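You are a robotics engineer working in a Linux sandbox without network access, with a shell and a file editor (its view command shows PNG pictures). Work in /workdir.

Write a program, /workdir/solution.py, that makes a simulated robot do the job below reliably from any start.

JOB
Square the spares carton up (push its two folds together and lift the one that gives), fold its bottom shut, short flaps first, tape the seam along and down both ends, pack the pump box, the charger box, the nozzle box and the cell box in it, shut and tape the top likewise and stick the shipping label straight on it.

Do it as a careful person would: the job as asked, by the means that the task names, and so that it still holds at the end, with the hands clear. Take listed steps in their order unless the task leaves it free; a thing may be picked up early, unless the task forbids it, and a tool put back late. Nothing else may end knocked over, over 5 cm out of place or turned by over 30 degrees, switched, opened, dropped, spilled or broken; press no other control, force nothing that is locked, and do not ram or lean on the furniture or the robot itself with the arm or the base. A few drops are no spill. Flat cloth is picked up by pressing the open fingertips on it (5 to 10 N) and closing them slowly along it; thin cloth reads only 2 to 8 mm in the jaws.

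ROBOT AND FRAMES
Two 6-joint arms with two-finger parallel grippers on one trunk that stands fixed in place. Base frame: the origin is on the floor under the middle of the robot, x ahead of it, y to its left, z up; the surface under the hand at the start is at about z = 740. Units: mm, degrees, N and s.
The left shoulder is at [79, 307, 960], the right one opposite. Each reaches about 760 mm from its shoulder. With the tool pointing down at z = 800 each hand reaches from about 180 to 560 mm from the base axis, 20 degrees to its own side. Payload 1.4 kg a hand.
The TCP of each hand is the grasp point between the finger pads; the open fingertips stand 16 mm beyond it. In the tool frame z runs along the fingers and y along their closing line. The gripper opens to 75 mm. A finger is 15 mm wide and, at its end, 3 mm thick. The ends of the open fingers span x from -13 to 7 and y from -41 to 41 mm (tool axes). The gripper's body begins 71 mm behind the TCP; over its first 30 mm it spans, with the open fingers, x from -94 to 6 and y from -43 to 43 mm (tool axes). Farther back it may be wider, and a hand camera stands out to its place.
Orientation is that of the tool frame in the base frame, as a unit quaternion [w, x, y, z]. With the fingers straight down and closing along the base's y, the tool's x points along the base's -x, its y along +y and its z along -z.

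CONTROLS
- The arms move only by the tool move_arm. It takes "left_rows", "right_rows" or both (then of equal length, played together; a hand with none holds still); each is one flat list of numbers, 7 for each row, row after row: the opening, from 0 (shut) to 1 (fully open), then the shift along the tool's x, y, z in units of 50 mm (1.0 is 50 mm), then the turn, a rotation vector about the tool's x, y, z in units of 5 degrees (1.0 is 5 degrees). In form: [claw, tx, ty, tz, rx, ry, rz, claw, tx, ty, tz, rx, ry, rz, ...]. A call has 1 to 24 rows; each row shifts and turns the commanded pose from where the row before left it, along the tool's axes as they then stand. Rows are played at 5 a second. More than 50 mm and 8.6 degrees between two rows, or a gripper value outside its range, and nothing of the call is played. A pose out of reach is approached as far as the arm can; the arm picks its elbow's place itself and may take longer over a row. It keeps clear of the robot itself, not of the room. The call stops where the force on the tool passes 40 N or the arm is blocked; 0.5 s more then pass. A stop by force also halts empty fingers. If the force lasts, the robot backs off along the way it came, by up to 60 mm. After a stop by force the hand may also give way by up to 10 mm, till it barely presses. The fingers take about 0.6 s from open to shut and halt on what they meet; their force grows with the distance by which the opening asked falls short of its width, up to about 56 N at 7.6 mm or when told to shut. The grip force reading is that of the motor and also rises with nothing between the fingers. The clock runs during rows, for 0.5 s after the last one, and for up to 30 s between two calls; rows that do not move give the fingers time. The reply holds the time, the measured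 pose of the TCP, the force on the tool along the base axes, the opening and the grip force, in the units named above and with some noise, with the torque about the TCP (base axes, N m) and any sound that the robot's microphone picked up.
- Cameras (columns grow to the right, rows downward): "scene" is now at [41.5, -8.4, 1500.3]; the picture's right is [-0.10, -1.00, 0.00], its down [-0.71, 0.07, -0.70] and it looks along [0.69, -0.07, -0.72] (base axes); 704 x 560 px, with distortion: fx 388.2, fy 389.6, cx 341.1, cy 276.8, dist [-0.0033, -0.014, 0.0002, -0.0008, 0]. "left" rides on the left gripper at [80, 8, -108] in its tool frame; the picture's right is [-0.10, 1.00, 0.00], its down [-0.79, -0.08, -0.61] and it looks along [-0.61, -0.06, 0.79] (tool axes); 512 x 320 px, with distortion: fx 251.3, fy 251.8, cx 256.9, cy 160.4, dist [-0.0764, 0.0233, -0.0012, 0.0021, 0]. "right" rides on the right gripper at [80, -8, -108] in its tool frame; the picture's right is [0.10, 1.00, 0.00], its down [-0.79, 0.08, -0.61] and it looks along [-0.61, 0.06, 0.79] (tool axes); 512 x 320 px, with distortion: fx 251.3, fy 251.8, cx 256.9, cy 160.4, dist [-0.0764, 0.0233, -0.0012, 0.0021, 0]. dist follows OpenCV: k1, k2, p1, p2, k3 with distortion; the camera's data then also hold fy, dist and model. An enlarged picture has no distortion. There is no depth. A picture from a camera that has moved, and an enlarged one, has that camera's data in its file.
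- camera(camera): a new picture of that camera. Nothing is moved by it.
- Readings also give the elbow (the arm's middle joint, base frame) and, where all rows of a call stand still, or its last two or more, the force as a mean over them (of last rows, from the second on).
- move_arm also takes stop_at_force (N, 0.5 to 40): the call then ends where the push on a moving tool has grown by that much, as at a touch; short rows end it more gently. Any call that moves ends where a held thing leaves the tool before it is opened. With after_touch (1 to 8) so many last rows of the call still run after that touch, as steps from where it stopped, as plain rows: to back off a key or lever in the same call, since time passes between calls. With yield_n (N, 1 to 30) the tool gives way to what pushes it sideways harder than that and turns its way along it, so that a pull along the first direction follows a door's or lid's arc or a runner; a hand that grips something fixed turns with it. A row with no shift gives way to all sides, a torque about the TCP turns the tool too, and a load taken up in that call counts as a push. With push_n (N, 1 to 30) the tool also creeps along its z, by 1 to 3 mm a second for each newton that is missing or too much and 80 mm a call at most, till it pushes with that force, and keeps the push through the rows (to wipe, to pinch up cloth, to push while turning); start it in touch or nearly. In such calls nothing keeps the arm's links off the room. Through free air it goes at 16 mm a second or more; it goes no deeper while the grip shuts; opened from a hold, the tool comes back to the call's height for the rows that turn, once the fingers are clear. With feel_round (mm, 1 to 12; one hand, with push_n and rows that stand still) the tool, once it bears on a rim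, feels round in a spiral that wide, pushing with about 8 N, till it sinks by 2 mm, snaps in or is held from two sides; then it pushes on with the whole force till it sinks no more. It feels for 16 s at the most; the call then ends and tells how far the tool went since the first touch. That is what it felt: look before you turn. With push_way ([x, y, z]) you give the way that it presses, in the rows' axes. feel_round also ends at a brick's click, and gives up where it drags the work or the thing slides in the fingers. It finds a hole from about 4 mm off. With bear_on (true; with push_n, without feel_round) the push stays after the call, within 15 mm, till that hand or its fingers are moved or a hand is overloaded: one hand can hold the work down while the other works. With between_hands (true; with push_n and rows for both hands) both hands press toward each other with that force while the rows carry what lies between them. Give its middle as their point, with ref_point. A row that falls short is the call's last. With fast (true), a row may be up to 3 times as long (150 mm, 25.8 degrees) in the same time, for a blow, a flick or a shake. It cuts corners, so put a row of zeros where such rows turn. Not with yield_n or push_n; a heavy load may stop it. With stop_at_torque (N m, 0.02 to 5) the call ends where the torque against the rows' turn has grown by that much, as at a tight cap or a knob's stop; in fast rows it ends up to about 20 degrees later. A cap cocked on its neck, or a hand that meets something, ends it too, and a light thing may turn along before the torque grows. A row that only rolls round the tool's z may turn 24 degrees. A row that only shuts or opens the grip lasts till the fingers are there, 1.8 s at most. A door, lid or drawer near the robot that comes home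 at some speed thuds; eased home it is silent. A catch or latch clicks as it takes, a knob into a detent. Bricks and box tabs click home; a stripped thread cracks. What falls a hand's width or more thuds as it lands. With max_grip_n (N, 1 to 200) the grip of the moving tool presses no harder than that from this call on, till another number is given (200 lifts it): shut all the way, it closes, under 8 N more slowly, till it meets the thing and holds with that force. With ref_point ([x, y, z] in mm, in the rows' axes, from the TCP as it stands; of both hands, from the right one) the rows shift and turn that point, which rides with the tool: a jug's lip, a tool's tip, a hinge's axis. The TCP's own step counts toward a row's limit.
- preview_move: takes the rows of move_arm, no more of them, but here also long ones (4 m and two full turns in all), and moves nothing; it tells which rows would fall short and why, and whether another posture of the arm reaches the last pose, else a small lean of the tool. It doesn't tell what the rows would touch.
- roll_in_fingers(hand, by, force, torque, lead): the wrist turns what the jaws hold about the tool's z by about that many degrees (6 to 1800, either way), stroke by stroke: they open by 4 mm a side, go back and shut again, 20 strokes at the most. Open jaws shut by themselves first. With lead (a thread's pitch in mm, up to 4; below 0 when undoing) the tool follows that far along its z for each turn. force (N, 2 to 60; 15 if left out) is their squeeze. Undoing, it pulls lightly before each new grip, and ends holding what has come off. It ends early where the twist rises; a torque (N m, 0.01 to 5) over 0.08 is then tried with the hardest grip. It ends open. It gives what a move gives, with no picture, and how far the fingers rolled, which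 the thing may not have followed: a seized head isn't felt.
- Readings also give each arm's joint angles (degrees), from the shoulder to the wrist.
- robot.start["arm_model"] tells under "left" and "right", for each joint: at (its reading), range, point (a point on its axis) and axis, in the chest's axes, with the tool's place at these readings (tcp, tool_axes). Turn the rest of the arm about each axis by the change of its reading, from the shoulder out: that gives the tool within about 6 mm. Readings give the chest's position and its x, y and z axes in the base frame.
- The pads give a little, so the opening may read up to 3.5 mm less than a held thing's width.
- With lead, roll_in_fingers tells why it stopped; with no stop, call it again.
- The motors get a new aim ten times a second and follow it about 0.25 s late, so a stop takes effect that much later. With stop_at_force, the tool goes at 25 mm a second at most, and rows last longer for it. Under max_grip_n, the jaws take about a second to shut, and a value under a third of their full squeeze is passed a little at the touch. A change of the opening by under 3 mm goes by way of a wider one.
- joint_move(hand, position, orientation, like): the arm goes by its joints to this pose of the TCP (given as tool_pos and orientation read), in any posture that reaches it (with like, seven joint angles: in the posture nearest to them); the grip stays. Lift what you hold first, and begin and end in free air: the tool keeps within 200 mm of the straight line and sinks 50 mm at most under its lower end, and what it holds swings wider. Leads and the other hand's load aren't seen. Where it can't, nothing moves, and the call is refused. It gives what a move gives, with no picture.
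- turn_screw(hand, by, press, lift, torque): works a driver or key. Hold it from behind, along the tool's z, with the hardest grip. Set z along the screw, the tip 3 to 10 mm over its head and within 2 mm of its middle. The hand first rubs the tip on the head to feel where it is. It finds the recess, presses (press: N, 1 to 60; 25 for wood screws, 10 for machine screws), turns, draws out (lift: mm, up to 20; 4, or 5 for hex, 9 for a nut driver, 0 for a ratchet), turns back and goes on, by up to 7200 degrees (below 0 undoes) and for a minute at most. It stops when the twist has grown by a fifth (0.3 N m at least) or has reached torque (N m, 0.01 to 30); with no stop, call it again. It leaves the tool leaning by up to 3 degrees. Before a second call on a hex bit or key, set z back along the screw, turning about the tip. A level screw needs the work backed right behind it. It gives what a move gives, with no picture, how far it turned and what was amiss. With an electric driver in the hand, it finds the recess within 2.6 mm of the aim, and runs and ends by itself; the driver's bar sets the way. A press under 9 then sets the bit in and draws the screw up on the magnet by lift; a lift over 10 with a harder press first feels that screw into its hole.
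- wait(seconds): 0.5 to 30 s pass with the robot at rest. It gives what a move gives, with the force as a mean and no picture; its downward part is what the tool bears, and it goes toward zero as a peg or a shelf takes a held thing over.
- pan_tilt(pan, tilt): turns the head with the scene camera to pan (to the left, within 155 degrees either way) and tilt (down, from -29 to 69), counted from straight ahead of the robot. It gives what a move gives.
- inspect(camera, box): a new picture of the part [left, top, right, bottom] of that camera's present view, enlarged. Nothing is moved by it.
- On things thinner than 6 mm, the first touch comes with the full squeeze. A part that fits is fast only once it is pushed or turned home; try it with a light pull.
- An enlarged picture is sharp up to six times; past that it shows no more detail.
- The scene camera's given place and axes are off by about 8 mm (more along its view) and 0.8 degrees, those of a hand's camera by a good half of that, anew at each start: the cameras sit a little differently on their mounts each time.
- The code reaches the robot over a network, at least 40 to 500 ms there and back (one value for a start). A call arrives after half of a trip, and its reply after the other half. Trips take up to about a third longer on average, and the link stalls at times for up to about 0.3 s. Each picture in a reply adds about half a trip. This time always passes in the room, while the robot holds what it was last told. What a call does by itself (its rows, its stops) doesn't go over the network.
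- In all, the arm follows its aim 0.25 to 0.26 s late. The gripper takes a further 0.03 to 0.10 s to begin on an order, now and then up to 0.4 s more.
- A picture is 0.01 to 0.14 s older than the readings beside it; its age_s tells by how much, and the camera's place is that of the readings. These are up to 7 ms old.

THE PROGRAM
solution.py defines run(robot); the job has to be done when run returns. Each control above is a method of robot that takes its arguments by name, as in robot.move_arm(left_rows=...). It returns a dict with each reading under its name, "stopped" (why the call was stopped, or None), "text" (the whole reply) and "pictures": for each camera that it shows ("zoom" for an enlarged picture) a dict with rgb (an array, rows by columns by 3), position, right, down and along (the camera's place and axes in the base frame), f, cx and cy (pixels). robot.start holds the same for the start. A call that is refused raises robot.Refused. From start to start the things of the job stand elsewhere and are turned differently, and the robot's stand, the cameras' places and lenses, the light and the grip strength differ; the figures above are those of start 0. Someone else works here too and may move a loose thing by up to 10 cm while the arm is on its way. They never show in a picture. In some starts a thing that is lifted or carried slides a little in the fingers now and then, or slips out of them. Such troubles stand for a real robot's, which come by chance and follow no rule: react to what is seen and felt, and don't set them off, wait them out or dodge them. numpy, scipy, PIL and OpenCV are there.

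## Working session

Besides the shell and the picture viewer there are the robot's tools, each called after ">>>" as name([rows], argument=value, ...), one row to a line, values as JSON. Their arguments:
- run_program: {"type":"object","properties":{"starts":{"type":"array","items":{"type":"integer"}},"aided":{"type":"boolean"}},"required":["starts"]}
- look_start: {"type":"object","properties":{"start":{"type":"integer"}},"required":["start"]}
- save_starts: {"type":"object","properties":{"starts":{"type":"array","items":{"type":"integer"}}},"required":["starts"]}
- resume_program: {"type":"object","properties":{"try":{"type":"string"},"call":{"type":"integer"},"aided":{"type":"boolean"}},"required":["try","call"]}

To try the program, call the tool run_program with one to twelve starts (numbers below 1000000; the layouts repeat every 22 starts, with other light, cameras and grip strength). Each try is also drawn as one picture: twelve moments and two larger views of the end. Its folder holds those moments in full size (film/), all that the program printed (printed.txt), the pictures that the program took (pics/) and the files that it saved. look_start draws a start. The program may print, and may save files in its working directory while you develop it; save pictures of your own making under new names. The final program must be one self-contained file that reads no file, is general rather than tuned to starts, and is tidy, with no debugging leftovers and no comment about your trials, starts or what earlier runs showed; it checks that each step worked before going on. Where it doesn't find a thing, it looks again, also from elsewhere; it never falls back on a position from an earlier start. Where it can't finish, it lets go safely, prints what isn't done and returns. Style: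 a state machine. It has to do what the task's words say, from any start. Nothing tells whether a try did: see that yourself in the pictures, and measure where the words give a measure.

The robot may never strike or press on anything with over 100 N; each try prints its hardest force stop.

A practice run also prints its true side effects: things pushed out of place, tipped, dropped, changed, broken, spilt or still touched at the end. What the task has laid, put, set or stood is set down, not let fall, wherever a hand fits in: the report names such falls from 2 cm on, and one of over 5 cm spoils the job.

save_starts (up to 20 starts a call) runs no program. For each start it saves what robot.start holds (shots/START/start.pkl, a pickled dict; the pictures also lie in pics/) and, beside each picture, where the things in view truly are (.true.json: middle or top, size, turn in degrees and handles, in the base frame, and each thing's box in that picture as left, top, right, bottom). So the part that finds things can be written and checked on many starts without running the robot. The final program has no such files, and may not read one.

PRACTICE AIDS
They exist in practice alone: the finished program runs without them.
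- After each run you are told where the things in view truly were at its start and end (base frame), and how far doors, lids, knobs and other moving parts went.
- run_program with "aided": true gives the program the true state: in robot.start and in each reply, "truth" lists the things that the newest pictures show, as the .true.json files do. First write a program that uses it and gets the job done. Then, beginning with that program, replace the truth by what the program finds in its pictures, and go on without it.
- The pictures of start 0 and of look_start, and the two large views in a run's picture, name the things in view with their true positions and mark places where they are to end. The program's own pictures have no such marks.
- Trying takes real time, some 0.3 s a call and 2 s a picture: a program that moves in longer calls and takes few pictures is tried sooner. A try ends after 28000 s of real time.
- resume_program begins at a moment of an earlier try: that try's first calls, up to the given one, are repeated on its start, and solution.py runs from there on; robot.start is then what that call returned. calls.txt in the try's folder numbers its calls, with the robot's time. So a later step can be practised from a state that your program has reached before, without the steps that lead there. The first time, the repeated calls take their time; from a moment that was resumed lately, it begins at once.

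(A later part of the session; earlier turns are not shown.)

>>> run_program(starts=[0,3,4,5,6,2,7,8,9,10], aided=true)

```text
start 0: the program ran to its end; ended at 2116 s after 1075 calls; force stops 0; side effects: none; picture: runs/088_start0/film.png
truly, at the start (base frame, mm): spares carton middle [475.0, -250.0, 742.0], turned -90.0 degrees; pump box middle [453.0, 39.0, 757.0], turned 179.0 degrees; spares carton inside top [430.0, -250.0, 828.0], turned -90.0 degrees; charger box middle [632.0, 42.0, 757.0], turned -110.0 degrees; nozzle box middle [601.0, -76.0, 754.0], turned -162.0 degrees; cell box middle [438.0, -69.0, 751.0], turned 41.0 degrees; shipping label middle [715.0, -40.0, 815.0], turned -90.0 degrees; folded teal t-shirt middle [357.0, 296.0, 769.0], turned -89.0 degrees; spares carton left bottom flap middle [385.0, -215.0, 749.0], turned to 0.0 degrees (shut 90.0, open 0.0); spares carton front bottom flap middle [381.0, -250.0, 742.0], turned to 0.0 degrees (shut 90.0, open 0.0); folded teal t-shirt middle [365.0, 287.0, 749.0], turned -91.0 degrees; spares carton left wall middle [475.0, -215.0, 749.0], turned to 2.0 degrees (shut 90.0, open 0.0); spares carton back bottom flap middle [381.0, -420.0, 752.0], turned to 0.0 degrees (shut 90.0, open 0.0); spares carton back wall middle [475.0, -420.0, 752.0], turned to 178.0 degrees (shut 90.0, open 0.0); spares carton left top flap middle [565.0, -215.0, 749.0], turned to 0.0 degrees (shut 90.0, open 0.0); spares carton front top flap middle [569.0, -250.0, 742.0], turned to 0.0 degrees (shut 90.0, open 0.0)
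truly, at the end (base frame, mm): spares carton middle [496.0, -234.0, 792.0], turned -59.0 degrees; pump box middle [477.0, -246.0, 764.0], turned 122.0 degrees; charger box middle [373.0, -311.0, 764.0], turned 122.0 degrees; nozzle box middle [426.0, -277.0, 757.0], turned -59.0 degrees; cell box middle [427.0, -279.0, 782.0], turned 121.0 degrees; shipping label middle [460.0, -261.0, 845.0], turned -149.0 degrees; spares carton back wall middle [347.0, -323.0, 793.0], turned to 89.4 degrees (shut 90.0, open 0.0); folded teal t-shirt middle [357.0, 296.0, 769.0], turned -89.0 degrees; spares carton back top flap middle [384.0, -301.0, 843.0], turned to 90.0 degrees (shut 90.0, open 0.0)
truly, parts that move: spares carton left bottom flap turns from 90 (shut) to 0 (open) degrees: 0 at the start, 0 to 151.1 on the way, 89.7 at the end; spares carton front bottom flap turns from 90 (shut) to 0 (open) degrees: 0 at the start, -1.5 to 90.4 on the way, 90 at the end; spares carton left wall turns from 90 (shut) to 0 (open) degrees: 2 at the start, 2 to 135 on the way, 90.6 at the end; spares carton back bottom flap turns from 90 (shut) to 0 (open) degrees: 0 at the start, -1.5 to 90.3 on the way, 90 at the end; spares carton back wall turns from 90 (shut) to 0 (open) degrees: 178 at the start, 45 to 178 on the way, 89.4 at the end; spares carton left top flap turns from 90 (shut) to 0 (open) degrees: 0 at the start, 0 to 154.1 on the way, 92.5 at the end; spares carton front top flap turns from 90 (shut) to 0 (open) degrees: 0 at the start, -0.1 to 90.4 on the way, 90.3 at the end; spares carton back top flap turns from 90 (shut) to 0 (open) degrees: 0 at the start, 0 to 90.4 on the way, 90 at the end
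2114 The job is done.

start 3: the program ran to its end; ended at 2423 s after 1060 calls; force stops 0; side effects: none; picture: runs/088_start3/film.png
truly, at the start (base frame, mm): spares carton middle [475.0, -200.0, 742.0], turned -90.0 degrees; pump box middle [365.0, 12.0, 757.0], turned -88.0 degrees; spares carton inside top [430.0, -200.0, 828.0], turned -90.0 degrees; charger box middle [609.0, 28.0, 757.0], turned 12.0 degrees; nozzle box middle [499.0, 85.0, 754.0], turned 136.0 degrees; cell box middle [581.0, 108.0, 751.0], turned 103.0 degrees; shipping label middle [715.0, 10.0, 815.0], turned -90.0 degrees; folded teal t-shirt middle [357.0, 346.0, 769.0], turned -89.0 degrees; folded teal t-shirt middle [365.0, 337.0, 749.0], turned -91.0 degrees; spares carton front bottom flap middle [381.0, -200.0, 742.0], turned to 0.0 degrees (shut 90.0, open 0.0); spares carton left bottom flap middle [385.0, -165.0, 749.0], turned to 0.0 degrees (shut 90.0, open 0.0); spares carton back bottom flap middle [381.0, -370.0, 752.0], turned to 0.0 degrees (shut 90.0, open 0.0); spares carton left wall middle [475.0, -165.0, 749.0], turned to 2.0 degrees (shut 90.0, open 0.0); spares carton back wall middle [475.0, -370.0, 752.0], turned to 178.0 degrees (shut 90.0, open 0.0); spares carton left top flap middle [565.0, -165.0, 749.0], turned to 0.0 degrees (shut 90.0, open 0.0); spares carton front top flap middle [569.0, -200.0, 742.0], turned to 0.0 degrees (shut 90.0, open 0.0)
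truly, at the end (base frame, mm): spares carton middle [503.0, -97.0, 792.0], turned -56.0 degrees; pump box middle [484.0, -107.0, 764.0], turned -58.0 degrees; charger box middle [381.0, -173.0, 764.0], turned -57.0 degrees; nozzle box middle [436.0, -139.0, 759.0], turned 122.0 degrees; cell box middle [435.0, -141.0, 784.0], turned 123.0 degrees; shipping label middle [468.0, -121.0, 845.0], turned -146.0 degrees; folded teal t-shirt middle [357.0, 346.0, 769.0], turned -89.0 degrees; folded teal t-shirt middle [365.0, 337.0, 749.0], turned -91.0 degrees
truly, parts that move: spares carton front bottom flap turns from 90 (shut) to 0 (open) degrees: 0 at the start, 0 to 90.4 on the way, 89.9 at the end; spares carton left bottom flap turns from 90 (shut) to 0 (open) degrees: 0 at the start, 0 to 154.5 on the way, 89.7 at the end; spares carton back bottom flap turns from 90 (shut) to 0 (open) degrees: 0 at the start, 0 to 90.4 on the way, 89.9 at the end; spares carton left wall turns from 90 (shut) to 0 (open) degrees: 2 at the start, 2 to 135 on the way, 91.9 at the end; spares carton back wall turns from 90 (shut) to 0 (open) degrees: 178 at the start, 45 to 178 on the way, 88.1 at the end; spares carton left top flap turns from 90 (shut) to 0 (open) degrees: 0 at the start, 0 to 155 on the way, 92.9 at the end; spares carton front top flap turns from 90 (shut) to 0 (open) degrees: 0 at the start, 0 to 90.3 on the way, 90.3 at the end; spares carton back top flap turns from 90 (shut) to 0 (open) degrees: 0 at the start, -2.1 to 90.4 on the way, 89.8 at the end
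403 raise_walls: the pump is in the way
2419 The job is done.

start 4: the program ran to its end; ended at 731 s after 367 calls; force stops 0; side effects: none; picture: runs/088_start4/film.png
truly, at the start (base frame, mm): spares carton middle [346.0, -161.0, 742.0], turned -79.0 degrees; pump box middle [272.0, 39.0, 757.0], turned -68.0 degrees; spares carton inside top [302.0, -169.0, 828.0], turned -79.0 degrees; charger box middle [419.0, 122.0, 757.0], turned -94.0 degrees; nozzle box middle [417.0, 27.0, 754.0], turned 23.0 degrees; cell box middle [304.0, 132.0, 751.0], turned 8.0 degrees; shipping label middle [610.0, 112.0, 815.0], turned -112.0 degrees; spares carton back wall middle [377.0, -328.0, 752.0], turned to 178.0 degrees (shut 90.0, open 0.0); spares carton left wall middle [339.0, -127.0, 749.0], turned to 2.0 degrees (shut 90.0, open 0.0); spares carton back bottom flap middle [285.0, -345.0, 752.0], turned to 0.0 degrees (shut 90.0, open 0.0); spares carton front bottom flap middle [254.0, -178.0, 742.0], turned to 0.0 degrees (shut 90.0, open 0.0); spares carton left bottom flap middle [251.0, -143.0, 749.0], turned to 0.0 degrees (shut 90.0, open 0.0); spares carton back top flap middle [469.0, -311.0, 752.0], turned to 0.0 degrees (shut 90.0, open 0.0); spares carton front top flap middle [438.0, -144.0, 742.0], turned to 0.0 degrees (shut 90.0, open 0.0); spares carton left top flap middle [428.0, -110.0, 749.0], turned to 0.0 degrees (shut 90.0, open 0.0); carton leaflet middle [635.0, -226.0, 873.0], turned -91.0 degrees
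truly, at the end (base frame, mm): spares carton middle [307.0, -357.0, 746.0], turned -90.0 degrees; pump box middle [272.0, 39.0, 757.0], turned -68.0 degrees; spares carton inside top [262.0, -360.0, 833.0], turned -90.0 degrees; charger box middle [419.0, 122.0, 757.0], turned -94.0 degrees; nozzle box middle [417.0, 27.0, 754.0], turned 23.0 degrees; cell box middle [304.0, 132.0, 751.0], turned 8.0 degrees; shipping label middle [610.0, 112.0, 815.0], turned -112.0 degrees; red tape gun middle [250.0, -511.0, 781.0], turned 141.0 degrees; spares carton back bottom flap middle [212.0, -526.0, 750.0], turned to 0.0 degrees (shut 90.0, open 0.0); spares carton back wall middle [306.0, -527.0, 750.0], turned to 178.0 degrees (shut 90.0, open 0.0); spares carton back top flap middle [400.0, -528.0, 750.0], turned to 0.3 degrees (shut 90.0, open 0.0); folded teal t-shirt middle [257.0, 396.0, 769.0], turned -89.0 degrees; spares carton front bottom flap middle [213.0, -356.0, 746.0], turned to 0.2 degrees (shut 90.0, open 0.0); folded teal t-shirt middle [265.0, 387.0, 749.0], turned -91.0 degrees; spares carton left bottom flap middle [218.0, -321.0, 754.0], turned to 0.1 degrees (shut 90.0, open 0.0); spares carton left wall middle [307.0, -322.0, 754.0], turned to 2.0 degrees (shut 90.0, open 0.0)
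truly, parts that move: spares carton back wall turns from 90 (shut) to 0 (open) degrees: 178 at the start, 178 to 178 on the way, 178 at the end; spares carton left wall turns from 90 (shut) to 0 (open) degrees: 2 at the start, 2 to 2 on the way, 2 at the end; spares carton back bottom flap turns from 90 (shut) to 0 (open) degrees: 0 at the start, -0.8 to 0.2 on the way, 0 at the end; spares carton front bottom flap turns from 90 (shut) to 0 (open) degrees: 0 at the start, 0 to 2 on the way, 0.2 at the end; spares carton left bottom flap turns from 90 (shut) to 0 (open) degrees: 0 at the start, -1.6 to 0.1 on the way, 0.1 at the end; spares carton back top flap turns from 90 (shut) to 0 (open) degrees: 0 at the start, -0.7 to 0.3 on the way, 0.3 at the end; spares carton front top flap turns from 90 (shut) to 0 (open) degrees: 0 at the start, -0.1 to 0.8 on the way, -0.1 at the end; spares carton left top flap turns from 90 (shut) to 0 (open) degrees: 0 at the start, -0.5 to 0 on the way, -0.2 at the end
396 pop_open: the gun is in the way
718 pop_open: no room for the hands
718 pop_open: no room for the hands
718 too many pop_open

start 5: the program ran to its end; ended at 735 s after 399 calls; force stops 0; side effects: none; picture: runs/088_start5/film.png
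truly, at the start (base frame, mm): spares carton middle [476.0, -155.0, 742.0], turned -78.0 degrees; pump box middle [446.0, 77.0, 757.0], turned -155.0 degrees; spares carton inside top [433.0, -165.0, 828.0], turned -78.0 degrees; charger box middle [613.0, 42.0, 757.0], turned -143.0 degrees; nozzle box middle [620.0, 143.0, 754.0], turned -100.0 degrees; cell box middle [541.0, 159.0, 751.0], turned -22.0 degrees; shipping label middle [789.0, 113.0, 815.0], turned -88.0 degrees; spares carton left bottom flap middle [381.0, -140.0, 749.0], turned to 0.0 degrees (shut 90.0, open 0.0); spares carton front bottom flap middle [385.0, -175.0, 742.0], turned to 0.0 degrees (shut 90.0, open 0.0); spares carton left wall middle [469.0, -121.0, 749.0], turned to 2.0 degrees (shut 90.0, open 0.0); spares carton back bottom flap middle [421.0, -341.0, 752.0], turned to 0.0 degrees (shut 90.0, open 0.0); folded teal t-shirt middle [407.0, 396.0, 769.0], turned -89.0 degrees; folded teal t-shirt middle [415.0, 387.0, 749.0], turned -91.0 degrees; spares carton left top flap middle [557.0, -101.0, 749.0], turned to 0.0 degrees (shut 90.0, open 0.0); spares carton back wall middle [513.0, -321.0, 752.0], turned to 178.0 degrees (shut 90.0, open 0.0); spares carton front top flap middle [568.0, -135.0, 742.0], turned to 0.0 degrees (shut 90.0, open 0.0)
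truly, at the end (base frame, mm): spares carton middle [474.0, -137.0, 742.0], turned -78.0 degrees; pump box middle [446.0, 77.0, 757.0], turned -155.0 degrees; spares carton inside top [430.0, -146.0, 828.0], turned -78.0 degrees; charger box middle [613.0, 42.0, 757.0], turned -143.0 degrees; nozzle box middle [620.0, 143.0, 754.0], turned -100.0 degrees; cell box middle [541.0, 159.0, 751.0], turned -22.0 degrees; shipping label middle [789.0, 113.0, 815.0], turned -88.0 degrees; spares carton left top flap middle [555.0, -84.0, 748.0], turned to 0.4 degrees (shut 90.0, open 0.0); spares carton right top flap middle [603.0, -319.0, 745.0], turned to 0.3 degrees (shut 90.0, open 0.0); spares carton left wall middle [467.0, -102.0, 749.0], turned to 2.0 degrees (shut 90.0, open 0.0); spares carton right wall middle [515.0, -338.0, 745.0], turned to 2.0 degrees (shut 90.0, open 0.0); spares carton front top flap middle [566.0, -118.0, 742.0], turned to -0.0 degrees (shut 90.0, open 0.0); spares carton back top flap middle [600.0, -284.0, 752.0], turned to 0.1 degrees (shut 90.0, open 0.0); spares carton back wall middle [508.0, -303.0, 752.0], turned to 178.0 degrees (shut 90.0, open 0.0); red tape gun middle [682.0, -558.0, 769.0], turned 12.0 degrees; spares carton left bottom flap middle [379.0, -121.0, 749.0], turned to 0.1 degrees (shut 90.0, open 0.0)
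truly, parts that move: spares carton left bottom flap turns from 90 (shut) to 0 (open) degrees: 0 at the start, 0 to 0.6 on the way, 0.1 at the end; spares carton front bottom flap turns from 90 (shut) to 0 (open) degrees: 0 at the start, -0.3 to 0.2 on the way, 0.2 at the end; spares carton left wall turns from 90 (shut) to 0 (open) degrees: 2 at the start, 2 to 2.1 on the way, 2 at the end; spares carton back bottom flap turns from 90 (shut) to 0 (open) degrees: 0 at the start, -0.1 to 0 on the way, -0.1 at the end; spares carton left top flap turns from 90 (shut) to 0 (open) degrees: 0 at the start, 0 to 0.6 on the way, 0.4 at the end; spares carton back wall turns from 90 (shut) to 0 (open) degrees: 178 at the start, 177.9 to 178 on the way, 178 at the end; spares carton front top flap turns from 90 (shut) to 0 (open) degrees: 0 at the start, -0.3 to 0.4 on the way, -0 at the end; spares carton back top flap turns from 90 (shut) to 0 (open) degrees: 0 at the start, 0 to 0.1 on the way, 0.1 at the end
335 pop_open: the creases do not give
400 pop_open: the creases do not give
467 pop_open: the creases do not give
534 pop_open: the creases do not give
601 pop_open: the creases do not give
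668 pop_open: the creases do not give
735 pop_open: the creases do not give
735 HALT

start 6: the program ran to its end; ended at 2009 s after 1031 calls; force stops 0; side effects: none; picture: runs/088_start6/film.png
truly, at the start (base frame, mm): spares carton middle [518.0, -122.0, 742.0], turned -94.0 degrees; pump box middle [439.0, 80.0, 757.0], turned 39.0 degrees; spares carton inside top [474.0, -120.0, 828.0], turned -94.0 degrees; charger box middle [633.0, 194.0, 757.0], turned -26.0 degrees; nozzle box middle [587.0, 93.0, 754.0], turned 65.0 degrees; cell box middle [483.0, 203.0, 751.0], turned 35.0 degrees; shipping label middle [745.0, 181.0, 815.0], turned -97.0 degrees; spares carton left bottom flap middle [431.0, -82.0, 749.0], turned to 0.0 degrees (shut 90.0, open 0.0); spares carton front bottom flap middle [425.0, -116.0, 742.0], turned to 0.0 degrees (shut 90.0, open 0.0); folded teal t-shirt middle [407.0, 446.0, 769.0], turned -89.0 degrees; folded teal t-shirt middle [415.0, 437.0, 749.0], turned -91.0 degrees; spares carton back bottom flap middle [414.0, -286.0, 752.0], turned to 0.0 degrees (shut 90.0, open 0.0); spares carton left wall middle [521.0, -87.0, 749.0], turned to 2.0 degrees (shut 90.0, open 0.0); spares carton back wall middle [508.0, -292.0, 752.0], turned to 178.0 degrees (shut 90.0, open 0.0); spares carton left top flap middle [610.0, -93.0, 749.0], turned to 0.0 degrees (shut 90.0, open 0.0); spares carton front top flap middle [612.0, -128.0, 742.0], turned to 0.0 degrees (shut 90.0, open 0.0)
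truly, at the end (base frame, mm): spares carton middle [518.0, -84.0, 792.0], turned -50.0 degrees; pump box middle [502.0, -97.0, 764.0], turned -50.0 degrees; nozzle box middle [457.0, -135.0, 757.0], turned 130.0 degrees; cell box middle [461.0, -133.0, 782.0], turned -51.0 degrees; shipping label middle [484.0, -115.0, 845.0], turned -141.0 degrees; folded teal t-shirt middle [407.0, 446.0, 769.0], turned -89.0 degrees; folded teal t-shirt middle [415.0, 437.0, 749.0], turned -91.0 degrees
truly, parts that move: spares carton left bottom flap turns from 90 (shut) to 0 (open) degrees: 0 at the start, 0 to 154.5 on the way, 89.7 at the end; spares carton front bottom flap turns from 90 (shut) to 0 (open) degrees: 0 at the start, -0.2 to 90.4 on the way, 90 at the end; spares carton back bottom flap turns from 90 (shut) to 0 (open) degrees: 0 at the start, 0 to 90.4 on the way, 90 at the end; spares carton left wall turns from 90 (shut) to 0 (open) degrees: 2 at the start, 2 to 135 on the way, 90.2 at the end; spares carton back wall turns from 90 (shut) to 0 (open) degrees: 178 at the start, 45 to 178 on the way, 89.8 at the end; spares carton left top flap turns from 90 (shut) to 0 (open) degrees: 0 at the start, 0 to 151 on the way, 90 at the end; spares carton front top flap turns from 90 (shut) to 0 (open) degrees: 0 at the start, -1.9 to 90.3 on the way, 90.3 at the end; spares carton back top flap turns from 90 (shut) to 0 (open) degrees: 0 at the start, -1.5 to 90.4 on the way, 89.8 at the end
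2008 The job is done.

start 2: the program ran to its end; ended at 2496 s after 1186 calls; force stops 0; side effects: none; picture: runs/088_start2/film.png
truly, at the start (base frame, mm): spares carton middle [475.0, -200.0, 742.0], turned -90.0 degrees; pump box middle [365.0, 12.0, 757.0], turned -88.0 degrees; spares carton inside top [430.0, -200.0, 828.0], turned -90.0 degrees; charger box middle [526.0, -37.0, 757.0], turned -163.0 degrees; nozzle box middle [481.0, 88.0, 754.0], turned 75.0 degrees; cell box middle [428.0, -34.0, 751.0], turned -80.0 degrees; shipping label middle [715.0, 10.0, 815.0], turned -90.0 degrees; folded teal t-shirt middle [357.0, 346.0, 769.0], turned -89.0 degrees; spares carton front bottom flap middle [381.0, -200.0, 742.0], turned to 0.0 degrees (shut 90.0, open 0.0); spares carton left bottom flap middle [385.0, -165.0, 749.0], turned to 0.0 degrees (shut 90.0, open 0.0); folded teal t-shirt middle [365.0, 337.0, 749.0], turned -91.0 degrees; spares carton back bottom flap middle [381.0, -370.0, 752.0], turned to 0.0 degrees (shut 90.0, open 0.0); spares carton left wall middle [475.0, -165.0, 749.0], turned to 2.0 degrees (shut 90.0, open 0.0); spares carton back wall middle [475.0, -370.0, 752.0], turned to 178.0 degrees (shut 90.0, open 0.0); spares carton left top flap middle [565.0, -165.0, 749.0], turned to 0.0 degrees (shut 90.0, open 0.0); spares carton front top flap middle [569.0, -200.0, 742.0], turned to 0.0 degrees (shut 90.0, open 0.0)
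truly, at the end (base frame, mm): spares carton middle [488.0, -198.0, 792.0], turned -58.0 degrees; pump box middle [470.0, -209.0, 764.0], turned -58.0 degrees; charger box middle [366.0, -274.0, 764.0], turned 122.0 degrees; nozzle box middle [420.0, -241.0, 757.0], turned 122.0 degrees; cell box middle [422.0, -241.0, 782.0], turned -58.0 degrees; shipping label middle [453.0, -226.0, 845.0], turned -148.0 degrees; folded teal t-shirt middle [357.0, 346.0, 769.0], turned -89.0 degrees; folded teal t-shirt middle [365.0, 337.0, 749.0], turned -91.0 degrees
truly, parts that move: spares carton front bottom flap turns from 90 (shut) to 0 (open) degrees: 0 at the start, 0 to 90.5 on the way, 90 at the end; spares carton left bottom flap turns from 90 (shut) to 0 (open) degrees: 0 at the start, 0 to 158.1 on the way, 89.7 at the end; spares carton back bottom flap turns from 90 (shut) to 0 (open) degrees: 0 at the start, 0 to 90.4 on the way, 90 at the end; spares carton left wall turns from 90 (shut) to 0 (open) degrees: 2 at the start, 2 to 135 on the way, 89.6 at the end; spares carton back wall turns from 90 (shut) to 0 (open) degrees: 178 at the start, 45 to 178 on the way, 90.4 at the end; spares carton left top flap turns from 90 (shut) to 0 (open) degrees: 0 at the start, 0 to 154.5 on the way, 92.4 at the end; spares carton front top flap turns from 90 (shut) to 0 (open) degrees: 0 at the start, -2.1 to 90.4 on the way, 90.3 at the end; spares carton back top flap turns from 90 (shut) to 0 (open) degrees: 0 at the start, -0.1 to 90.4 on the way, 89.9 at the end
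992 tape: the gun is held up
1027 the seam is not taped all along
1090 tape: the gun is held up
1124 the seam is not taped all along
1739 pack: the nozzle is not between the fingers
2493 The job is done.

start 7: the program ran to its end; ended at 404 s after 244 calls; force stops 0; side effects: none; picture: runs/088_start7/film.png
truly, at the start (base frame, mm): spares carton middle [485.0, -156.0, 742.0], turned -90.0 degrees; pump box middle [362.0, 126.0, 757.0], turned -85.0 degrees; spares carton inside top [440.0, -156.0, 828.0], turned -90.0 degrees; charger box middle [546.0, 121.0, 757.0], turned 160.0 degrees; nozzle box middle [429.0, 11.0, 754.0], turned 168.0 degrees; cell box middle [443.0, 107.0, 751.0], turned 118.0 degrees; shipping label middle [703.0, 136.0, 815.0], turned -119.0 degrees; folded teal t-shirt middle [357.0, 396.0, 769.0], turned -89.0 degrees; folded teal t-shirt middle [365.0, 387.0, 749.0], turned -91.0 degrees; spares carton left bottom flap middle [395.0, -121.0, 749.0], turned to 0.0 degrees (shut 90.0, open 0.0); spares carton front bottom flap middle [391.0, -156.0, 742.0], turned to 0.0 degrees (shut 90.0, open 0.0); spares carton left wall middle [485.0, -121.0, 749.0], turned to 2.0 degrees (shut 90.0, open 0.0); spares carton back bottom flap middle [391.0, -326.0, 752.0], turned to 0.0 degrees (shut 90.0, open 0.0); spares carton back wall middle [485.0, -326.0, 752.0], turned to 178.0 degrees (shut 90.0, open 0.0); spares carton left top flap middle [575.0, -121.0, 749.0], turned to 0.0 degrees (shut 90.0, open 0.0); spares carton front top flap middle [579.0, -156.0, 742.0], turned to 0.0 degrees (shut 90.0, open 0.0)
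truly, at the end (base frame, mm): spares carton middle [485.0, -156.0, 742.0], turned -90.0 degrees; pump box middle [362.0, 126.0, 757.0], turned -85.0 degrees; spares carton inside top [440.0, -156.0, 828.0], turned -90.0 degrees; charger box middle [546.0, 121.0, 757.0], turned 160.0 degrees; nozzle box middle [429.0, 11.0, 754.0], turned 168.0 degrees; cell box middle [443.0, 107.0, 751.0], turned 118.0 degrees; shipping label middle [703.0, 136.0, 815.0], turned -119.0 degrees; folded teal t-shirt middle [357.0, 396.0, 769.0], turned -89.0 degrees; folded teal t-shirt middle [365.0, 387.0, 749.0], turned -91.0 degrees
truly, parts that move: spares carton left bottom flap turns from 90 (shut) to 0 (open) degrees: 0 at the start, 0 to 0 on the way, 0 at the end; spares carton front bottom flap turns from 90 (shut) to 0 (open) degrees: 0 at the start, 0 to 0 on the way, 0 at the end; spares carton left wall turns from 90 (shut) to 0 (open) degrees: 2 at the start, 2 to 2 on the way, 2 at the end; spares carton back bottom flap turns from 90 (shut) to 0 (open) degrees: 0 at the start, 0 to 0 on the way, 0 at the end; spares carton back wall turns from 90 (shut) to 0 (open) degrees: 178 at the start, 178 to 178 on the way, 178 at the end; spares carton left top flap turns from 90 (shut) to 0 (open) degrees: 0 at the start, 0 to 0 on the way, 0 at the end; spares carton front top flap turns from 90 (shut) to 0 (open) degrees: 0 at the start, 0 to 0 on the way, 0 at the end; spares carton back top flap turns from 90 (shut) to 0 (open) degrees: 0 at the start, 0 to 0 on the way, 0 at the end
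319 pop_open: the gun is in the way
359 pop_open: the gun is in the way
389 pop_open: no room for the hands
389 pop_open: no room for the hands
389 pop_open: no room for the hands
389 pop_open: no room for the hands
389 pop_open: no room for the hands
389 pop_open: no room for the hands
389 pop_open: no room for the hands
389 HALT

start 8: the program ran to its end; ended at 675 s after 400 calls; force stops 1, the hardest at 40 N; side effects: none; picture: runs/088_start8/film.png
truly, at the start (base frame, mm): spares carton middle [404.0, -274.0, 742.0], turned -86.0 degrees; pump box middle [347.0, -13.0, 757.0], turned 74.0 degrees; spares carton inside top [360.0, -278.0, 828.0], turned -86.0 degrees; charger box middle [539.0, -60.0, 757.0], turned -71.0 degrees; nozzle box middle [573.0, 29.0, 754.0], turned 173.0 degrees; cell box middle [432.0, -56.0, 751.0], turned 47.0 degrees; shipping label middle [731.0, 32.0, 815.0], turned -89.0 degrees; spares carton left bottom flap middle [312.0, -246.0, 749.0], turned to 0.0 degrees (shut 90.0, open 0.0); spares carton front bottom flap middle [311.0, -282.0, 742.0], turned to 0.0 degrees (shut 90.0, open 0.0); folded teal t-shirt middle [357.0, 296.0, 769.0], turned -89.0 degrees; spares carton left wall middle [401.0, -239.0, 749.0], turned to 2.0 degrees (shut 90.0, open 0.0); folded teal t-shirt middle [365.0, 287.0, 749.0], turned -91.0 degrees; spares carton left top flap middle [491.0, -232.0, 749.0], turned to 0.0 degrees (shut 90.0, open 0.0); spares carton back bottom flap middle [324.0, -451.0, 752.0], turned to 0.0 degrees (shut 90.0, open 0.0); spares carton front top flap middle [498.0, -267.0, 742.0], turned to 0.0 degrees (shut 90.0, open 0.0); spares carton back wall middle [417.0, -444.0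, 752.0], turned to 178.0 degrees (shut 90.0, open 0.0)
truly, at the end (base frame, mm): spares carton middle [422.0, -252.0, 742.0], turned -95.0 degrees; pump box middle [347.0, -13.0, 757.0], turned 74.0 degrees; spares carton inside top [378.0, -248.0, 828.0], turned -95.0 degrees; charger box middle [539.0, -60.0, 757.0], turned -71.0 degrees; nozzle box middle [573.0, 29.0, 754.0], turned 173.0 degrees; cell box middle [432.0, -56.0, 751.0], turned 47.0 degrees; shipping label middle [731.0, 32.0, 815.0], turned -89.0 degrees; spares carton right top flap middle [493.0, -465.0, 745.0], turned to 0.6 degrees (shut 90.0, open 0.0); spares carton left top flap middle [515.0, -225.0, 748.0], turned to 0.4 degrees (shut 90.0, open 0.0); spares carton left wall middle [425.0, -217.0, 749.0], turned to 2.0 degrees (shut 90.0, open 0.0); spares carton right wall middle [404.0, -457.0, 745.0], turned to 2.0 degrees (shut 90.0, open 0.0); spares carton back top flap middle [500.0, -430.0, 752.0], turned to -0.3 degrees (shut 90.0, open 0.0); spares carton front top flap middle [516.0, -261.0, 742.0], turned to -0.0 degrees (shut 90.0, open 0.0); spares carton back wall middle [407.0, -421.0, 752.0], turned to 178.0 degrees (shut 90.0, open 0.0); red tape gun middle [551.0, -664.0, 769.0], turned 8.0 degrees; spares carton left bottom flap middle [336.0, -209.0, 749.0], turned to 0.1 degrees (shut 90.0, open 0.0)
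truly, parts that move: spares carton left bottom flap turns from 90 (shut) to 0 (open) degrees: 0 at the start, 0 to 0.1 on the way, 0.1 at the end; spares carton front bottom flap turns from 90 (shut) to 0 (open) degrees: 0 at the start, 0 to 0.3 on the way, 0.3 at the end; spares carton left wall turns from 90 (shut) to 0 (open) degrees: 2 at the start, 2 to 2 on the way, 2 at the end; spares carton left top flap turns from 90 (shut) to 0 (open) degrees: 0 at the start, 0 to 0.6 on the way, 0.4 at the end; spares carton back bottom flap turns from 90 (shut) to 0 (open) degrees: 0 at the start, 0 to 0 on the way, 0 at the end; spares carton front top flap turns from 90 (shut) to 0 (open) degrees: 0 at the start, -0.3 to 0 on the way, -0 at the end; spares carton back wall turns from 90 (shut) to 0 (open) degrees: 178 at the start, 178 to 178 on the way, 178 at the end; spares carton back top flap turns from 90 (shut) to 0 (open) degrees: 0 at the start, -0.3 to 0 on the way, -0.3 at the end
298 pop_open: a finger has slipped off its fold
301 the left arm did not come clear: a pose was out of reach
316 square: the pump box is not to be seen
404 pop_open: the creases do not give
471 pop_open: the creases do not give
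539 pop_open: the creases do not give
607 pop_open: the creases do not give
674 pop_open: the creases do not give
674 HALT

start 9: the program ran to its end; ended at 794 s after 406 calls; force stops 0; side effects: none; picture: runs/088_start9/film.png
truly, at the start (base frame, mm): pump box middle [515.0, -22.0, 757.0], turned -8.0 degrees; spares carton inside top [454.0, -201.0, 828.0], turned -95.0 degrees; charger box middle [648.0, -14.0, 757.0], turned 31.0 degrees; nozzle box middle [414.0, 59.0, 754.0], turned -49.0 degrees; cell box middle [587.0, 92.0, 751.0], turned -128.0 degrees; shipping label middle [773.0, 66.0, 815.0], turned -94.0 degrees; spares carton front bottom flap middle [405.0, -197.0, 742.0], turned to 0.0 degrees (shut 90.0, open 0.0); spares carton left bottom flap middle [412.0, -162.0, 749.0], turned to 0.0 degrees (shut 90.0, open 0.0); folded teal t-shirt middle [407.0, 346.0, 769.0], turned -89.0 degrees; spares carton back bottom flap middle [390.0, -366.0, 752.0], turned to 0.0 degrees (shut 90.0, open 0.0); folded teal t-shirt middle [415.0, 337.0, 749.0], turned -91.0 degrees; spares carton left wall middle [502.0, -170.0, 749.0], turned to 2.0 degrees (shut 90.0, open 0.0); spares carton back wall middle [484.0, -374.0, 752.0], turned to 178.0 degrees (shut 90.0, open 0.0); spares carton left top flap middle [591.0, -178.0, 749.0], turned to 0.0 degrees (shut 90.0, open 0.0); spares carton front top flap middle [592.0, -213.0, 742.0], turned to 0.0 degrees (shut 90.0, open 0.0); spares carton back top flap middle [577.0, -383.0, 752.0], turned to 0.0 degrees (shut 90.0, open 0.0)
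truly, at the end (base frame, mm): spares carton middle [495.0, -199.0, 742.0], turned -95.0 degrees; pump box middle [515.0, -22.0, 757.0], turned -8.0 degrees; spares carton inside top [451.0, -196.0, 829.0], turned -95.0 degrees; charger box middle [648.0, -14.0, 757.0], turned 31.0 degrees; nozzle box middle [414.0, 59.0, 754.0], turned -49.0 degrees; cell box middle [587.0, 92.0, 751.0], turned -128.0 degrees; shipping label middle [773.0, 66.0, 815.0], turned -94.0 degrees; spares carton left bottom flap middle [408.0, -157.0, 748.0], turned to 0.4 degrees (shut 90.0, open 0.0); spares carton right bottom flap middle [389.0, -396.0, 745.0], turned to 0.5 degrees (shut 90.0, open 0.0); spares carton left wall middle [498.0, -164.0, 749.0], turned to 2.0 degrees (shut 90.0, open 0.0); spares carton front bottom flap middle [401.0, -192.0, 742.0], turned to -0.0 degrees (shut 90.0, open 0.0); spares carton back bottom flap middle [388.0, -361.0, 752.0], turned to -0.2 degrees (shut 90.0, open 0.0); spares carton back wall middle [481.0, -369.0, 752.0], turned to 178.0 degrees (shut 90.0, open 0.0); spares carton left top flap middle [588.0, -172.0, 749.0], turned to 0.0 degrees (shut 90.0, open 0.0); spares carton back top flap middle [575.0, -376.0, 752.0], turned to 0.0 degrees (shut 90.0, open 0.0); spares carton front top flap middle [589.0, -207.0, 742.0], turned to 0.3 degrees (shut 90.0, open 0.0)
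truly, parts that move: spares carton front bottom flap turns from 90 (shut) to 0 (open) degrees: 0 at the start, -0.3 to 0 on the way, -0 at the end; spares carton left bottom flap turns from 90 (shut) to 0 (open) degrees: 0 at the start, 0 to 0.6 on the way, 0.4 at the end; spares carton back bottom flap turns from 90 (shut) to 0 (open) degrees: 0 at the start, -0.2 to 0 on the way, -0.2 at the end; spares carton left wall turns from 90 (shut) to 0 (open) degrees: 2 at the start, 2 to 2 on the way, 2 at the end; spares carton back wall turns from 90 (shut) to 0 (open) degrees: 178 at the start, 178 to 178 on the way, 178 at the end; spares carton left top flap turns from 90 (shut) to 0 (open) degrees: 0 at the start, 0 to 0 on the way, 0 at the end; spares carton front top flap turns from 90 (shut) to 0 (open) degrees: 0 at the start, 0 to 0.3 on the way, 0.3 at the end; spares carton back top flap turns from 90 (shut) to 0 (open) degrees: 0 at the start, 0 to 0 on the way, 0 at the end
373 pop_open: the creases do not give
444 pop_open: the creases do not give
514 pop_open: the creases do not give
584 pop_open: the creases do not give
654 pop_open: the creases do not give
724 pop_open: the creases do not give
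793 pop_open: the creases do not give
793 HALT

start 10: the program ran to its end; ended at 519 s after 276 calls; force stops 0; side effects: none; picture: runs/088_start10/film.png
truly, at the start (base frame, mm): pump box middle [433.0, 227.0, 757.0], turned -172.0 degrees; spares carton inside top [437.0, -133.0, 828.0], turned -89.0 degrees; charger box middle [617.0, 149.0, 757.0], turned 107.0 degrees; nozzle box middle [447.0, 84.0, 754.0], turned -84.0 degrees; cell box middle [374.0, 46.0, 751.0], turned -9.0 degrees; shipping label middle [708.0, 193.0, 815.0], turned -88.0 degrees; folded teal t-shirt middle [357.0, 446.0, 769.0], turned -89.0 degrees; folded teal t-shirt middle [365.0, 437.0, 749.0], turned -91.0 degrees; spares carton left bottom flap middle [391.0, -98.0, 749.0], turned to 0.0 degrees (shut 90.0, open 0.0); spares carton front bottom flap middle [388.0, -134.0, 742.0], turned to 0.0 degrees (shut 90.0, open 0.0); spares carton back bottom flap middle [390.0, -304.0, 752.0], turned to 0.0 degrees (shut 90.0, open 0.0); spares carton left wall middle [481.0, -97.0, 749.0], turned to 2.0 degrees (shut 90.0, open 0.0); spares carton back wall middle [484.0, -302.0, 752.0], turned to 178.0 degrees (shut 90.0, open 0.0); spares carton left top flap middle [571.0, -96.0, 749.0], turned to 0.0 degrees (shut 90.0, open 0.0); spares carton front top flap middle [575.0, -131.0, 742.0], turned to 0.0 degrees (shut 90.0, open 0.0); spares carton back top flap middle [578.0, -301.0, 752.0], turned to 0.0 degrees (shut 90.0, open 0.0)
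truly, at the end (base frame, mm): spares carton middle [479.0, -128.0, 742.0], turned -89.0 degrees; pump box middle [433.0, 227.0, 757.0], turned -172.0 degrees; spares carton inside top [435.0, -129.0, 828.0], turned -89.0 degrees; charger box middle [617.0, 149.0, 757.0], turned 107.0 degrees; nozzle box middle [447.0, 84.0, 754.0], turned -84.0 degrees; cell box middle [374.0, 46.0, 751.0], turned -9.0 degrees; shipping label middle [708.0, 193.0, 815.0], turned -88.0 degrees; folded teal t-shirt middle [357.0, 446.0, 769.0], turned -89.0 degrees; red tape gun middle [394.0, -521.0, 769.0], turned 52.0 degrees; folded teal t-shirt middle [365.0, 437.0, 749.0], turned -91.0 degrees
truly, parts that move: spares carton left bottom flap turns from 90 (shut) to 0 (open) degrees: 0 at the start, 0 to 0 on the way, 0 at the end; spares carton front bottom flap turns from 90 (shut) to 0 (open) degrees: 0 at the start, 0 to 0.7 on the way, 0.7 at the end; spares carton back bottom flap turns from 90 (shut) to 0 (open) degrees: 0 at the start, 0 to 0 on the way, 0 at the end; spares carton left wall turns from 90 (shut) to 0 (open) degrees: 2 at the start, 2 to 52.3 on the way, 13.7 at the end; spares carton back wall turns from 90 (shut) to 0 (open) degrees: 178 at the start, 127.7 to 178 on the way, 166.3 at the end; spares carton left top flap turns from 90 (shut) to 0 (open) degrees: 0 at the start, 0 to 2.3 on the way, 0.8 at the end; spares carton front top flap turns from 90 (shut) to 0 (open) degrees: 0 at the start, 0 to 0 on the way, -0 at the end; spares carton back top flap turns from 90 (shut) to 0 (open) degrees: 0 at the start, -0.3 to 0.3 on the way, -0.3 at the end
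322 pop_open: the gun is in the way
360 pop_open: the gun is in the way
462 raise_walls: no room for the hands
462 raise_walls: no room for the hands
462 raise_walls: no room for the hands
462 raise_walls: no room for the hands
462 raise_walls: no room for the hands
462 raise_walls: no room for the hands
462 raise_walls: no room for the hands
462 HALT
```

```bash
cd /workdir; for s in 0 3 6 2 5 9; do echo "#### $s"; grep -n "plan pop\|^    pop\|pop_open" runs/088_start$s/log.txt | head -7 | cut -c1-190; done
```

```text
#### 0
16:== pop_open 284
22:== pop_open 312
23:  plan pop -68 l 1.00 (-48,43)-(-48,43) r 3.10 (40,47)-(40,47)
24:    pop 0 9 403.3 l tip[ 400.2 -158.7  746.1] F[ 0.1 -8.2 -4. ] lag 35/7/4 r tip[ 401.2 -562.   746.5] F[0.2 7.8 0. ] lag 53/12/7 [477.0, -275.0, 742.0] y-91 t0 
25:    pop 30 16.0 400.6 l tip[ 399.9 -159.5  746.4] F[-0.  -9.8 -5.1] lag 41/8/5 r tip[ 405.8 -552.1  825.9] F[-1.1 10.7 -0.3] lag 71/17/12 [478.0, -273.0, 765.0] y-90 t11 
26:    pop 0 9 402.8 l tip[ 401.3 -158.2  746.8] F[ 0.1 -8.6 -4.3] lag 36/7/5 r tip[ 400.5 -561.   745.8] F[0.4 7.8 0.4] lag 52/12/7 [477.0, -275.0, 742.0] y-91 t0 
27:    pop 30 21.0 400.8 l tip[ 401.1 -158.3  746.7] F[  0.  -10.2  -5.5] lag 42/8/5 r tip[ 399.  -551.6  823.5] F[ 0.1 10.4 -0.7] lag 69/16/10 [477.0, -273.0, 764.0] y-91 t11 
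#### 3
16:== pop_open 334
17:  plan pop -68 l 1.30 (-90,56)-(-90,56) r 2.85 (69,62)-(69,62)
18:    pop 0 9 403.8 l tip[395.  -84.2 744.5] F[-0.3 -7.9 -3.7] lag 25/5/5 r tip[ 385.4 -487.9  743.9] F[0.3 8.  0.6] lag 48/11/7 [475.0, -198.0, 742.0] y-90 t0 
19:    pop 30 16.0 389.1 l tip[395.1 -84.3 743.7] F[-0.2 -9.6 -4.7] lag 30/6/6 r tip[ 384.4 -464.4  826. ] F[ 0.5  9.3 -0.6] lag 49/12/7 [475.0, -198.0, 742.0] y-90 t0 lw=31.7
20:    pop 36 11.0 380.6 l tip[395.1 -84.3 743.7] F[-0.2 -9.5 -4.7] lag 29/6/6 r tip[ 385.  -450.9  845.5] F[ 0.1  8.5 -2.6] lag 43/10/6 [474.0, -198.0, 742.0] y-90 t0 lw=40
21:    pop 42 10.0 362.5 l tip[394.9 -84.3 743.4] F[-0.2 -8.2 -4. ] lag 26/5/5 r tip[ 383.7 -427.1  860.9] F[ 0.2  5.1 -1.9] lag 23/5/3 [474.0, -200.0, 742.0] y-91 t0 lw=51.4
22:    pop 48 9.0 350.1 l tip[395.6 -85.2 743.7] F[-0.4 -6.6 -3.2] lag 22/4/4 r tip[ 380.3 -411.9  868.6] F[0.3 2.4 0.6] lag 15/3/2 [474.0, -202.0, 742.0] y-91 t0 lw=57.9
#### 6
16:== pop_open 265
17:  plan pop -68 l 1.15 (-70,65)-(-70,65) r 2.30 (33,43)-(33,43)
18:    pop 0 9 401.6 l tip[452.7  -6.2 745.4] F[-0.5 -7.8 -4.3] lag 34/6/5 r tip[ 422.9 -406.7  744.8] F[0.9 7.6 0.4] lag 46/10/7 [519.0, -121.0, 742.0] y-94 t0 
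19:    pop 30 16.0 399.2 l tip[451.8  -5.7 742.9] F[-0.7 -9.2 -4.7] lag 42/8/6 r tip[ 425.1 -395.4  825.1] F[ 0.3 10.7 -0.6] lag 63/14/9 [520.0, -118.0, 766.0] y-94 t11 
20:    pop 0 9 402.0 l tip[451.7  -5.3 743.2] F[-0.6 -7.6 -3.6] lag 35/6/5 r tip[ 422.4 -406.2  744.7] F[1.1 8.  0.5] lag 45/11/7 [519.0, -121.0, 742.0] y-94 t0 
21:    pop 30 21.0 384.1 l tip[451.3  -5.7 742.5] F[-0.6 -9.5 -4.7] lag 42/8/6 r tip[ 420.3 -379.3  826.1] F[ 0.7  8.4 -0.8] lag 47/11/7 [518.0, -122.0, 742.0] y-94 t0 lw=33.9
22:    pop 36 11.0 375.9 l tip[451.3  -5.7 742.5] F[-0.6 -9.3 -4.7] lag 41/8/6 r tip[ 422.  -366.5  843.6] F[ 0.6  7.7 -1.8] lag 43/10/6 [518.0, -123.0, 742.0] y-94 t0 lw=41.6
#### 2
16:== pop_open 287
22:== pop_open 322
23:  plan pop -68 l 1.61 (-68,54)-(-68,54) r 3.38 (37,43)-(37,43)
24:    pop 0 9 400.8 l tip[ 407.7 -131.4  746.4] F[-0.  -8.1 -3.8] lag 30/6/5 r tip[ 408.4 -532.2  746.1] F[-0.4  7.4  0.6] lag 51/12/7 [479.0, -247.0, 742.0] y-90 t0 
25:    pop 30 16.0 398.8 l tip[ 407.5 -131.7  746.4] F[ 0.1 -9.9 -5. ] lag 35/7/6 r tip[ 411.1 -522.8  824.5] F[-2.2 10.4  0.6] lag 70/17/12 [479.0, -245.0, 764.0] y-90 t11 
26:    pop 0 9 400.9 l tip[ 407.2 -131.5  746.2] F[ 0.2 -8.2 -3.9] lag 30/6/5 r tip[ 406.4 -532.4  746.7] F[0.3 7.8 0.2] lag 51/12/7 [478.0, -247.0, 742.0] y-91 t0 
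27:    pop 30 21.0 382.1 l tip[ 407.4 -131.7  746.6] F[  0.2 -10.   -5.2] lag 35/7/6 r tip[ 404.2 -505.3  826.6] F[-0.5  8.2 -0.7] lag 52/12/8 [478.0, -249.0, 742.0] y-91 t0 lw=33.8
#### 5
16:== pop_open 282
17:  plan pop -68 l 1.58 (-36,43)-(-36,43) r 2.97 (52,47)-(52,47)
18:    pop 0 9 402.3 l tip[377.4 -53.3 746.6] F[ 2.1 -8.3 -4.1] lag 36/8/5 r tip[ 464.3 -446.2  745.8] F[-1.8  7.5  0.4] lag 51/12/7 [476.0, -152.0, 742.0] y-78 t0 
19:    pop 30 16.0 400.3 l tip[377.4 -53.5 746.7] F[ 2.4 -9.9 -5.2] lag 42/9/5 r tip[ 465.6 -436.1  824.7] F[-3.3 10.1 -0.1] lag 70/17/11 [477.0, -150.0, 765.0] y-77 t11 
20:    pop 0 9 402.8 l tip[377.6 -52.4 746.2] F[ 1.9 -8.4 -4.1] lag 37/8/5 r tip[ 464.8 -445.6  746.7] F[-1.5  7.8  0.3] lag 50/12/7 [476.0, -152.0, 742.0] y-78 t0 
21:    pop 30 21.0 400.0 l tip[379.  -52.6 747. ] F[  2.2 -10.   -5.2] lag 42/9/5 r tip[ 462.2 -436.5  822.8] F[-2.9 10.  -0.1] lag 69/16/10 [477.0, -150.0, 764.0] y-78 t11 
22:    pop 0 9 402.7 l tip[378.7 -51.9 746.4] F[ 1.8 -8.4 -4.1] lag 38/8/5 r tip[ 463.5 -445.6  746.5] F[-1.2  7.8  0.1] lag 50/12/7 [477.0, -151.0, 742.0] y-78 t0 
#### 9
16:== pop_open 314
17:  plan pop -68 l 0.53 (-37,45)-(-37,45) r 2.15 (65,62)-(65,62)
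18:    pop 0 9 400.8 l tip[447.  -88.7 741.2] F[-0.4 -8.  -4. ] lag 40/8/6 r tip[ 416.4 -488.3  743.8] F[0.5 7.5 0.2] lag 47/10/6 [498.0, -205.0, 742.0] y-95 t0 
19:    pop 30 16.0 400.2 l tip[446.3 -88.5 740.7] F[-0.6 -9.7 -5.2] lag 49/10/7 r tip[ 422.7 -480.   820.3] F[-0.1 10.7  0.4] lag 65/14/8 [500.0, -203.0, 764.0] y-94 t11 
20:    pop 0 9 401.1 l tip[447.2 -88.1 741. ] F[-0.3 -8.1 -4.1] lag 40/8/6 r tip[ 414.6 -487.9  743.6] F[0.9 7.8 0.3] lag 46/10/7 [498.0, -205.0, 742.0] y-95 t0 
21:    pop 30 21.0 400.9 l tip[446.3 -88.2 740.4] F[-0.8 -9.5 -5. ] lag 49/10/7 r tip[ 418.8 -480.   820.9] F[ 0.5 10.7 -0. ] lag 64/14/9 [499.0, -203.0, 765.0] y-95 t11 
22:    pop 0 9 400.5 l tip[447.2 -88.6 741.2] F[-0.5 -8.  -4. ] lag 40/8/6 r tip[ 413.8 -487.7  744.3] F[0.6 7.9 0.4] lag 46/10/7 [497.0, -205.0, 742.0] y-95 t0 
```

```bash
cd /workdir; for d in runs/08[0-5]_start*; do [ -f $d/log.txt ] && echo $d $(grep -c "== pop_open" $d/log.txt) $(grep "see tube" $d/log.txt | head -6 | sed 's/.*ang \([-0-9.]*\).*/\1/' | tr '\n' ' '); done; sed -n '/def pop_open/,/def stop_at_foot/p' dev/src_bak5/6_job.py; grep -n "CARD\b.*=\|HALF_LENGTH.*=\|FINGERTIP =" src/*.py | head
```

```text
runs/080_start10 4 3.7 0.4 0.2 0.0 0.0 0.0
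runs/080_start100 1 7.8 0.0 0.0 0.0 19.1 56.8
runs/080_start101 3 0.4 1.9 0.4 0.4 0.4 0.4
runs/080_start102 9 3.5 0.4 0.0 0.0 0.0 0.0
runs/080_start103 1 1.2 0.5 0.0 0.0 16.6 56.5
runs/080_start2 3 2.3 0.4 0.0 0.0 0.4 0.0
runs/080_start21 3 3.4 2.7 0.9 1.8 17.1 54.9
runs/080_start6 2 0.0 0.4 0.0 0.0 0.4 0.0
runs/081_start103 0
runs/082_start103 0
runs/083_start102 0 0.0 0.5
runs/084_start102 0 0.4 0.4
runs/085_start0 1 0.0 0.0 0.0 0.0 12.8 12.7
runs/085_start1 9 5.2 0.5 0.4 0.5 0.0 0.5
runs/085_start100 1 7.8 0.2 0.0 0.0 15.3 55.6
runs/085_start101 2 0.4 2.7 0.4 0.4 15.0 56.5
runs/085_start102 3 3.5 0.4 0.0 0.0 0.0 0.0
runs/085_start103 1 2.6 1.2 0.4 0.0 14.0 58.3
runs/085_start3 1 0.0 2.5 0.4 0.4 12.5 57.3
runs/085_start4 9 0.3 0.0 0.0 0.0 0.0 0.0
runs/085_start5 1 2.5 0.5 0.0 0.0 12.2 58.1
runs/085_start6 3 0.0 1.6 0.4 0.0 0.0 0.4
    def pop_open(self):
        """Pushes the two folds together and lifts the right one until the creases give."""
        tube = self.carton
        inward = {self.left: -tube.along, self.right: tube.along}
        room = self.room()[1:] + [TABLE._replace(centre=TABLE.centre - UP * 2)]
        tries = self.visits["squeezing"]
        slants = {self.left: (22, 28, 33), self.right: [(33, 37, 29)[tries % 3]]}

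        def touches(angle, squeeze, aside):
            fold = tube.foot + tube.along * (HALF_LENGTH - 1) + tube.ahead * aside - UP
            lifted = tube.bent(angle).on_wall(-1, 168)[0] + tube.ahead * aside + UP * 1
            line = unit(fold - lifted)
            hold = -tube.along * squeeze * (line @ tube.along) - UP * np.clip(squeeze * 0.6 - 1, 0, 9)
            return {self.left: Touch(fold, -tube.along, hold, room, how=ANYHOW),
                    self.right: Touch(lifted, tube.along, line * squeeze, room, how=ANYHOW)}

        def plan_at(aside):
            plans = {}
            for arm, way in inward.items():
                leans = itertools.product(slants[arm], range(-10, 46, 5), (1, -1))
                choices = [tool_axes(turn(tube.along, -forward) @ (way * math.tan(math.radians(lean)) - UP),
                                     tube.along * sign) for lean, forward, sign in leans]
                first = touches(0, 22, aside)[arm]
                run_up = first._replace(point=first.point - way * 24)
                plans[arm] = arm.plan([run_up, first, touches(60, 3, aside)[arm]], np.array(choices), swivel=0)
            return total_cost(plans) + abs(aside) / 100, aside, plans

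        _, aside, plans = min(map(plan_at, (0, -18, 18, -36, 36)), key=lambda option: option[0])
        self.note("pop", plans)
        self.need_room(plans, 2 * ROOMY)

        def posture(angle, squeeze):
            return {arm: arm.touching(touch._replace(point=touch.point + UP * level[arm]), arm.pose(plans[arm].free[0])[1])[1]
                    for arm, touch in touches(angle, squeeze, aside).items()}

        level = dict.fromkeys(plans, 0.0)
        beside = {arm: arm.shifted(q, -inward[arm] * 24) for arm, q in posture(0.0, 0.0).items()}
        for arm, q in beside.items():
            arm.opening = 0.0
            self.approach(arm, arm.shifted(q, UP * 40))
        level = self.feel_table(beside)
        self.visits["squeezing"] += 1
        self.body.move(posture(0.0, 0.0), pace=5.0, settle=0)
        for squeeze in (3.0, 6.0, 9.0, 12.0):
            self.body.move(posture(0.0, squeeze), pace=8.0, jolts=0)
            self.trace("pop", 0, squeeze)
            if self.body.span() < 2 * (HALF_LENGTH + HALF_WIDTH) - 30:
                raise Trouble("a finger has slipped off its fold")
        hardest = min(27.0, 21.0 + 2 * tries)
        lift = [posture(angle, np.interp(angle, (12, 30), (hardest, 12))) for angle in range(0, 31, 6)]
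        self.body.move({arm: [step[arm] for step in lift] for arm in plans}, pace=16.0, jolts=0)
        for angle, squeeze in ((36, 11.0), (42, 10.0), (48, 9.0), (54, 8.0), (60, 3.0)):
            felt = self.right.push(self.right.tip()) @ unit(self.left.tip() - self.right.tip())
            self.trace("pop", angle - 6, felt)
            if felt < 0.6 * squeeze:
                break
            self.body.move(posture(angle, squeeze), pace=10.0, jolts=0)
        self.body.move(posture(min(60, angle + 9), 3.0), pace=12.0)
        self.trace("pop", angle)
        self.body.wait(4)
        self.body.move(posture(20, 0.0), pace=10.0)
        self.carton = tube.bent(20)
        self.body.move({arm: arm.shifted(arm.told, UP * 25 - inward[arm] * 35) for arm in plans}, pace=10.0)
        self.park()
        return self.square

    def stop_at_foot(self, tubes, aside):
src/2_arm.py:11:FINGERTIP = vec(0, 0, 13.5)
src/3_things.py:3:HALF_LENGTH, HALF_WIDTH, HALF_HEIGHT = 121.75, 86.75, 50.75  # the carton, to the middle of its card
src/3_things.py:4:CARD = 3.5
```

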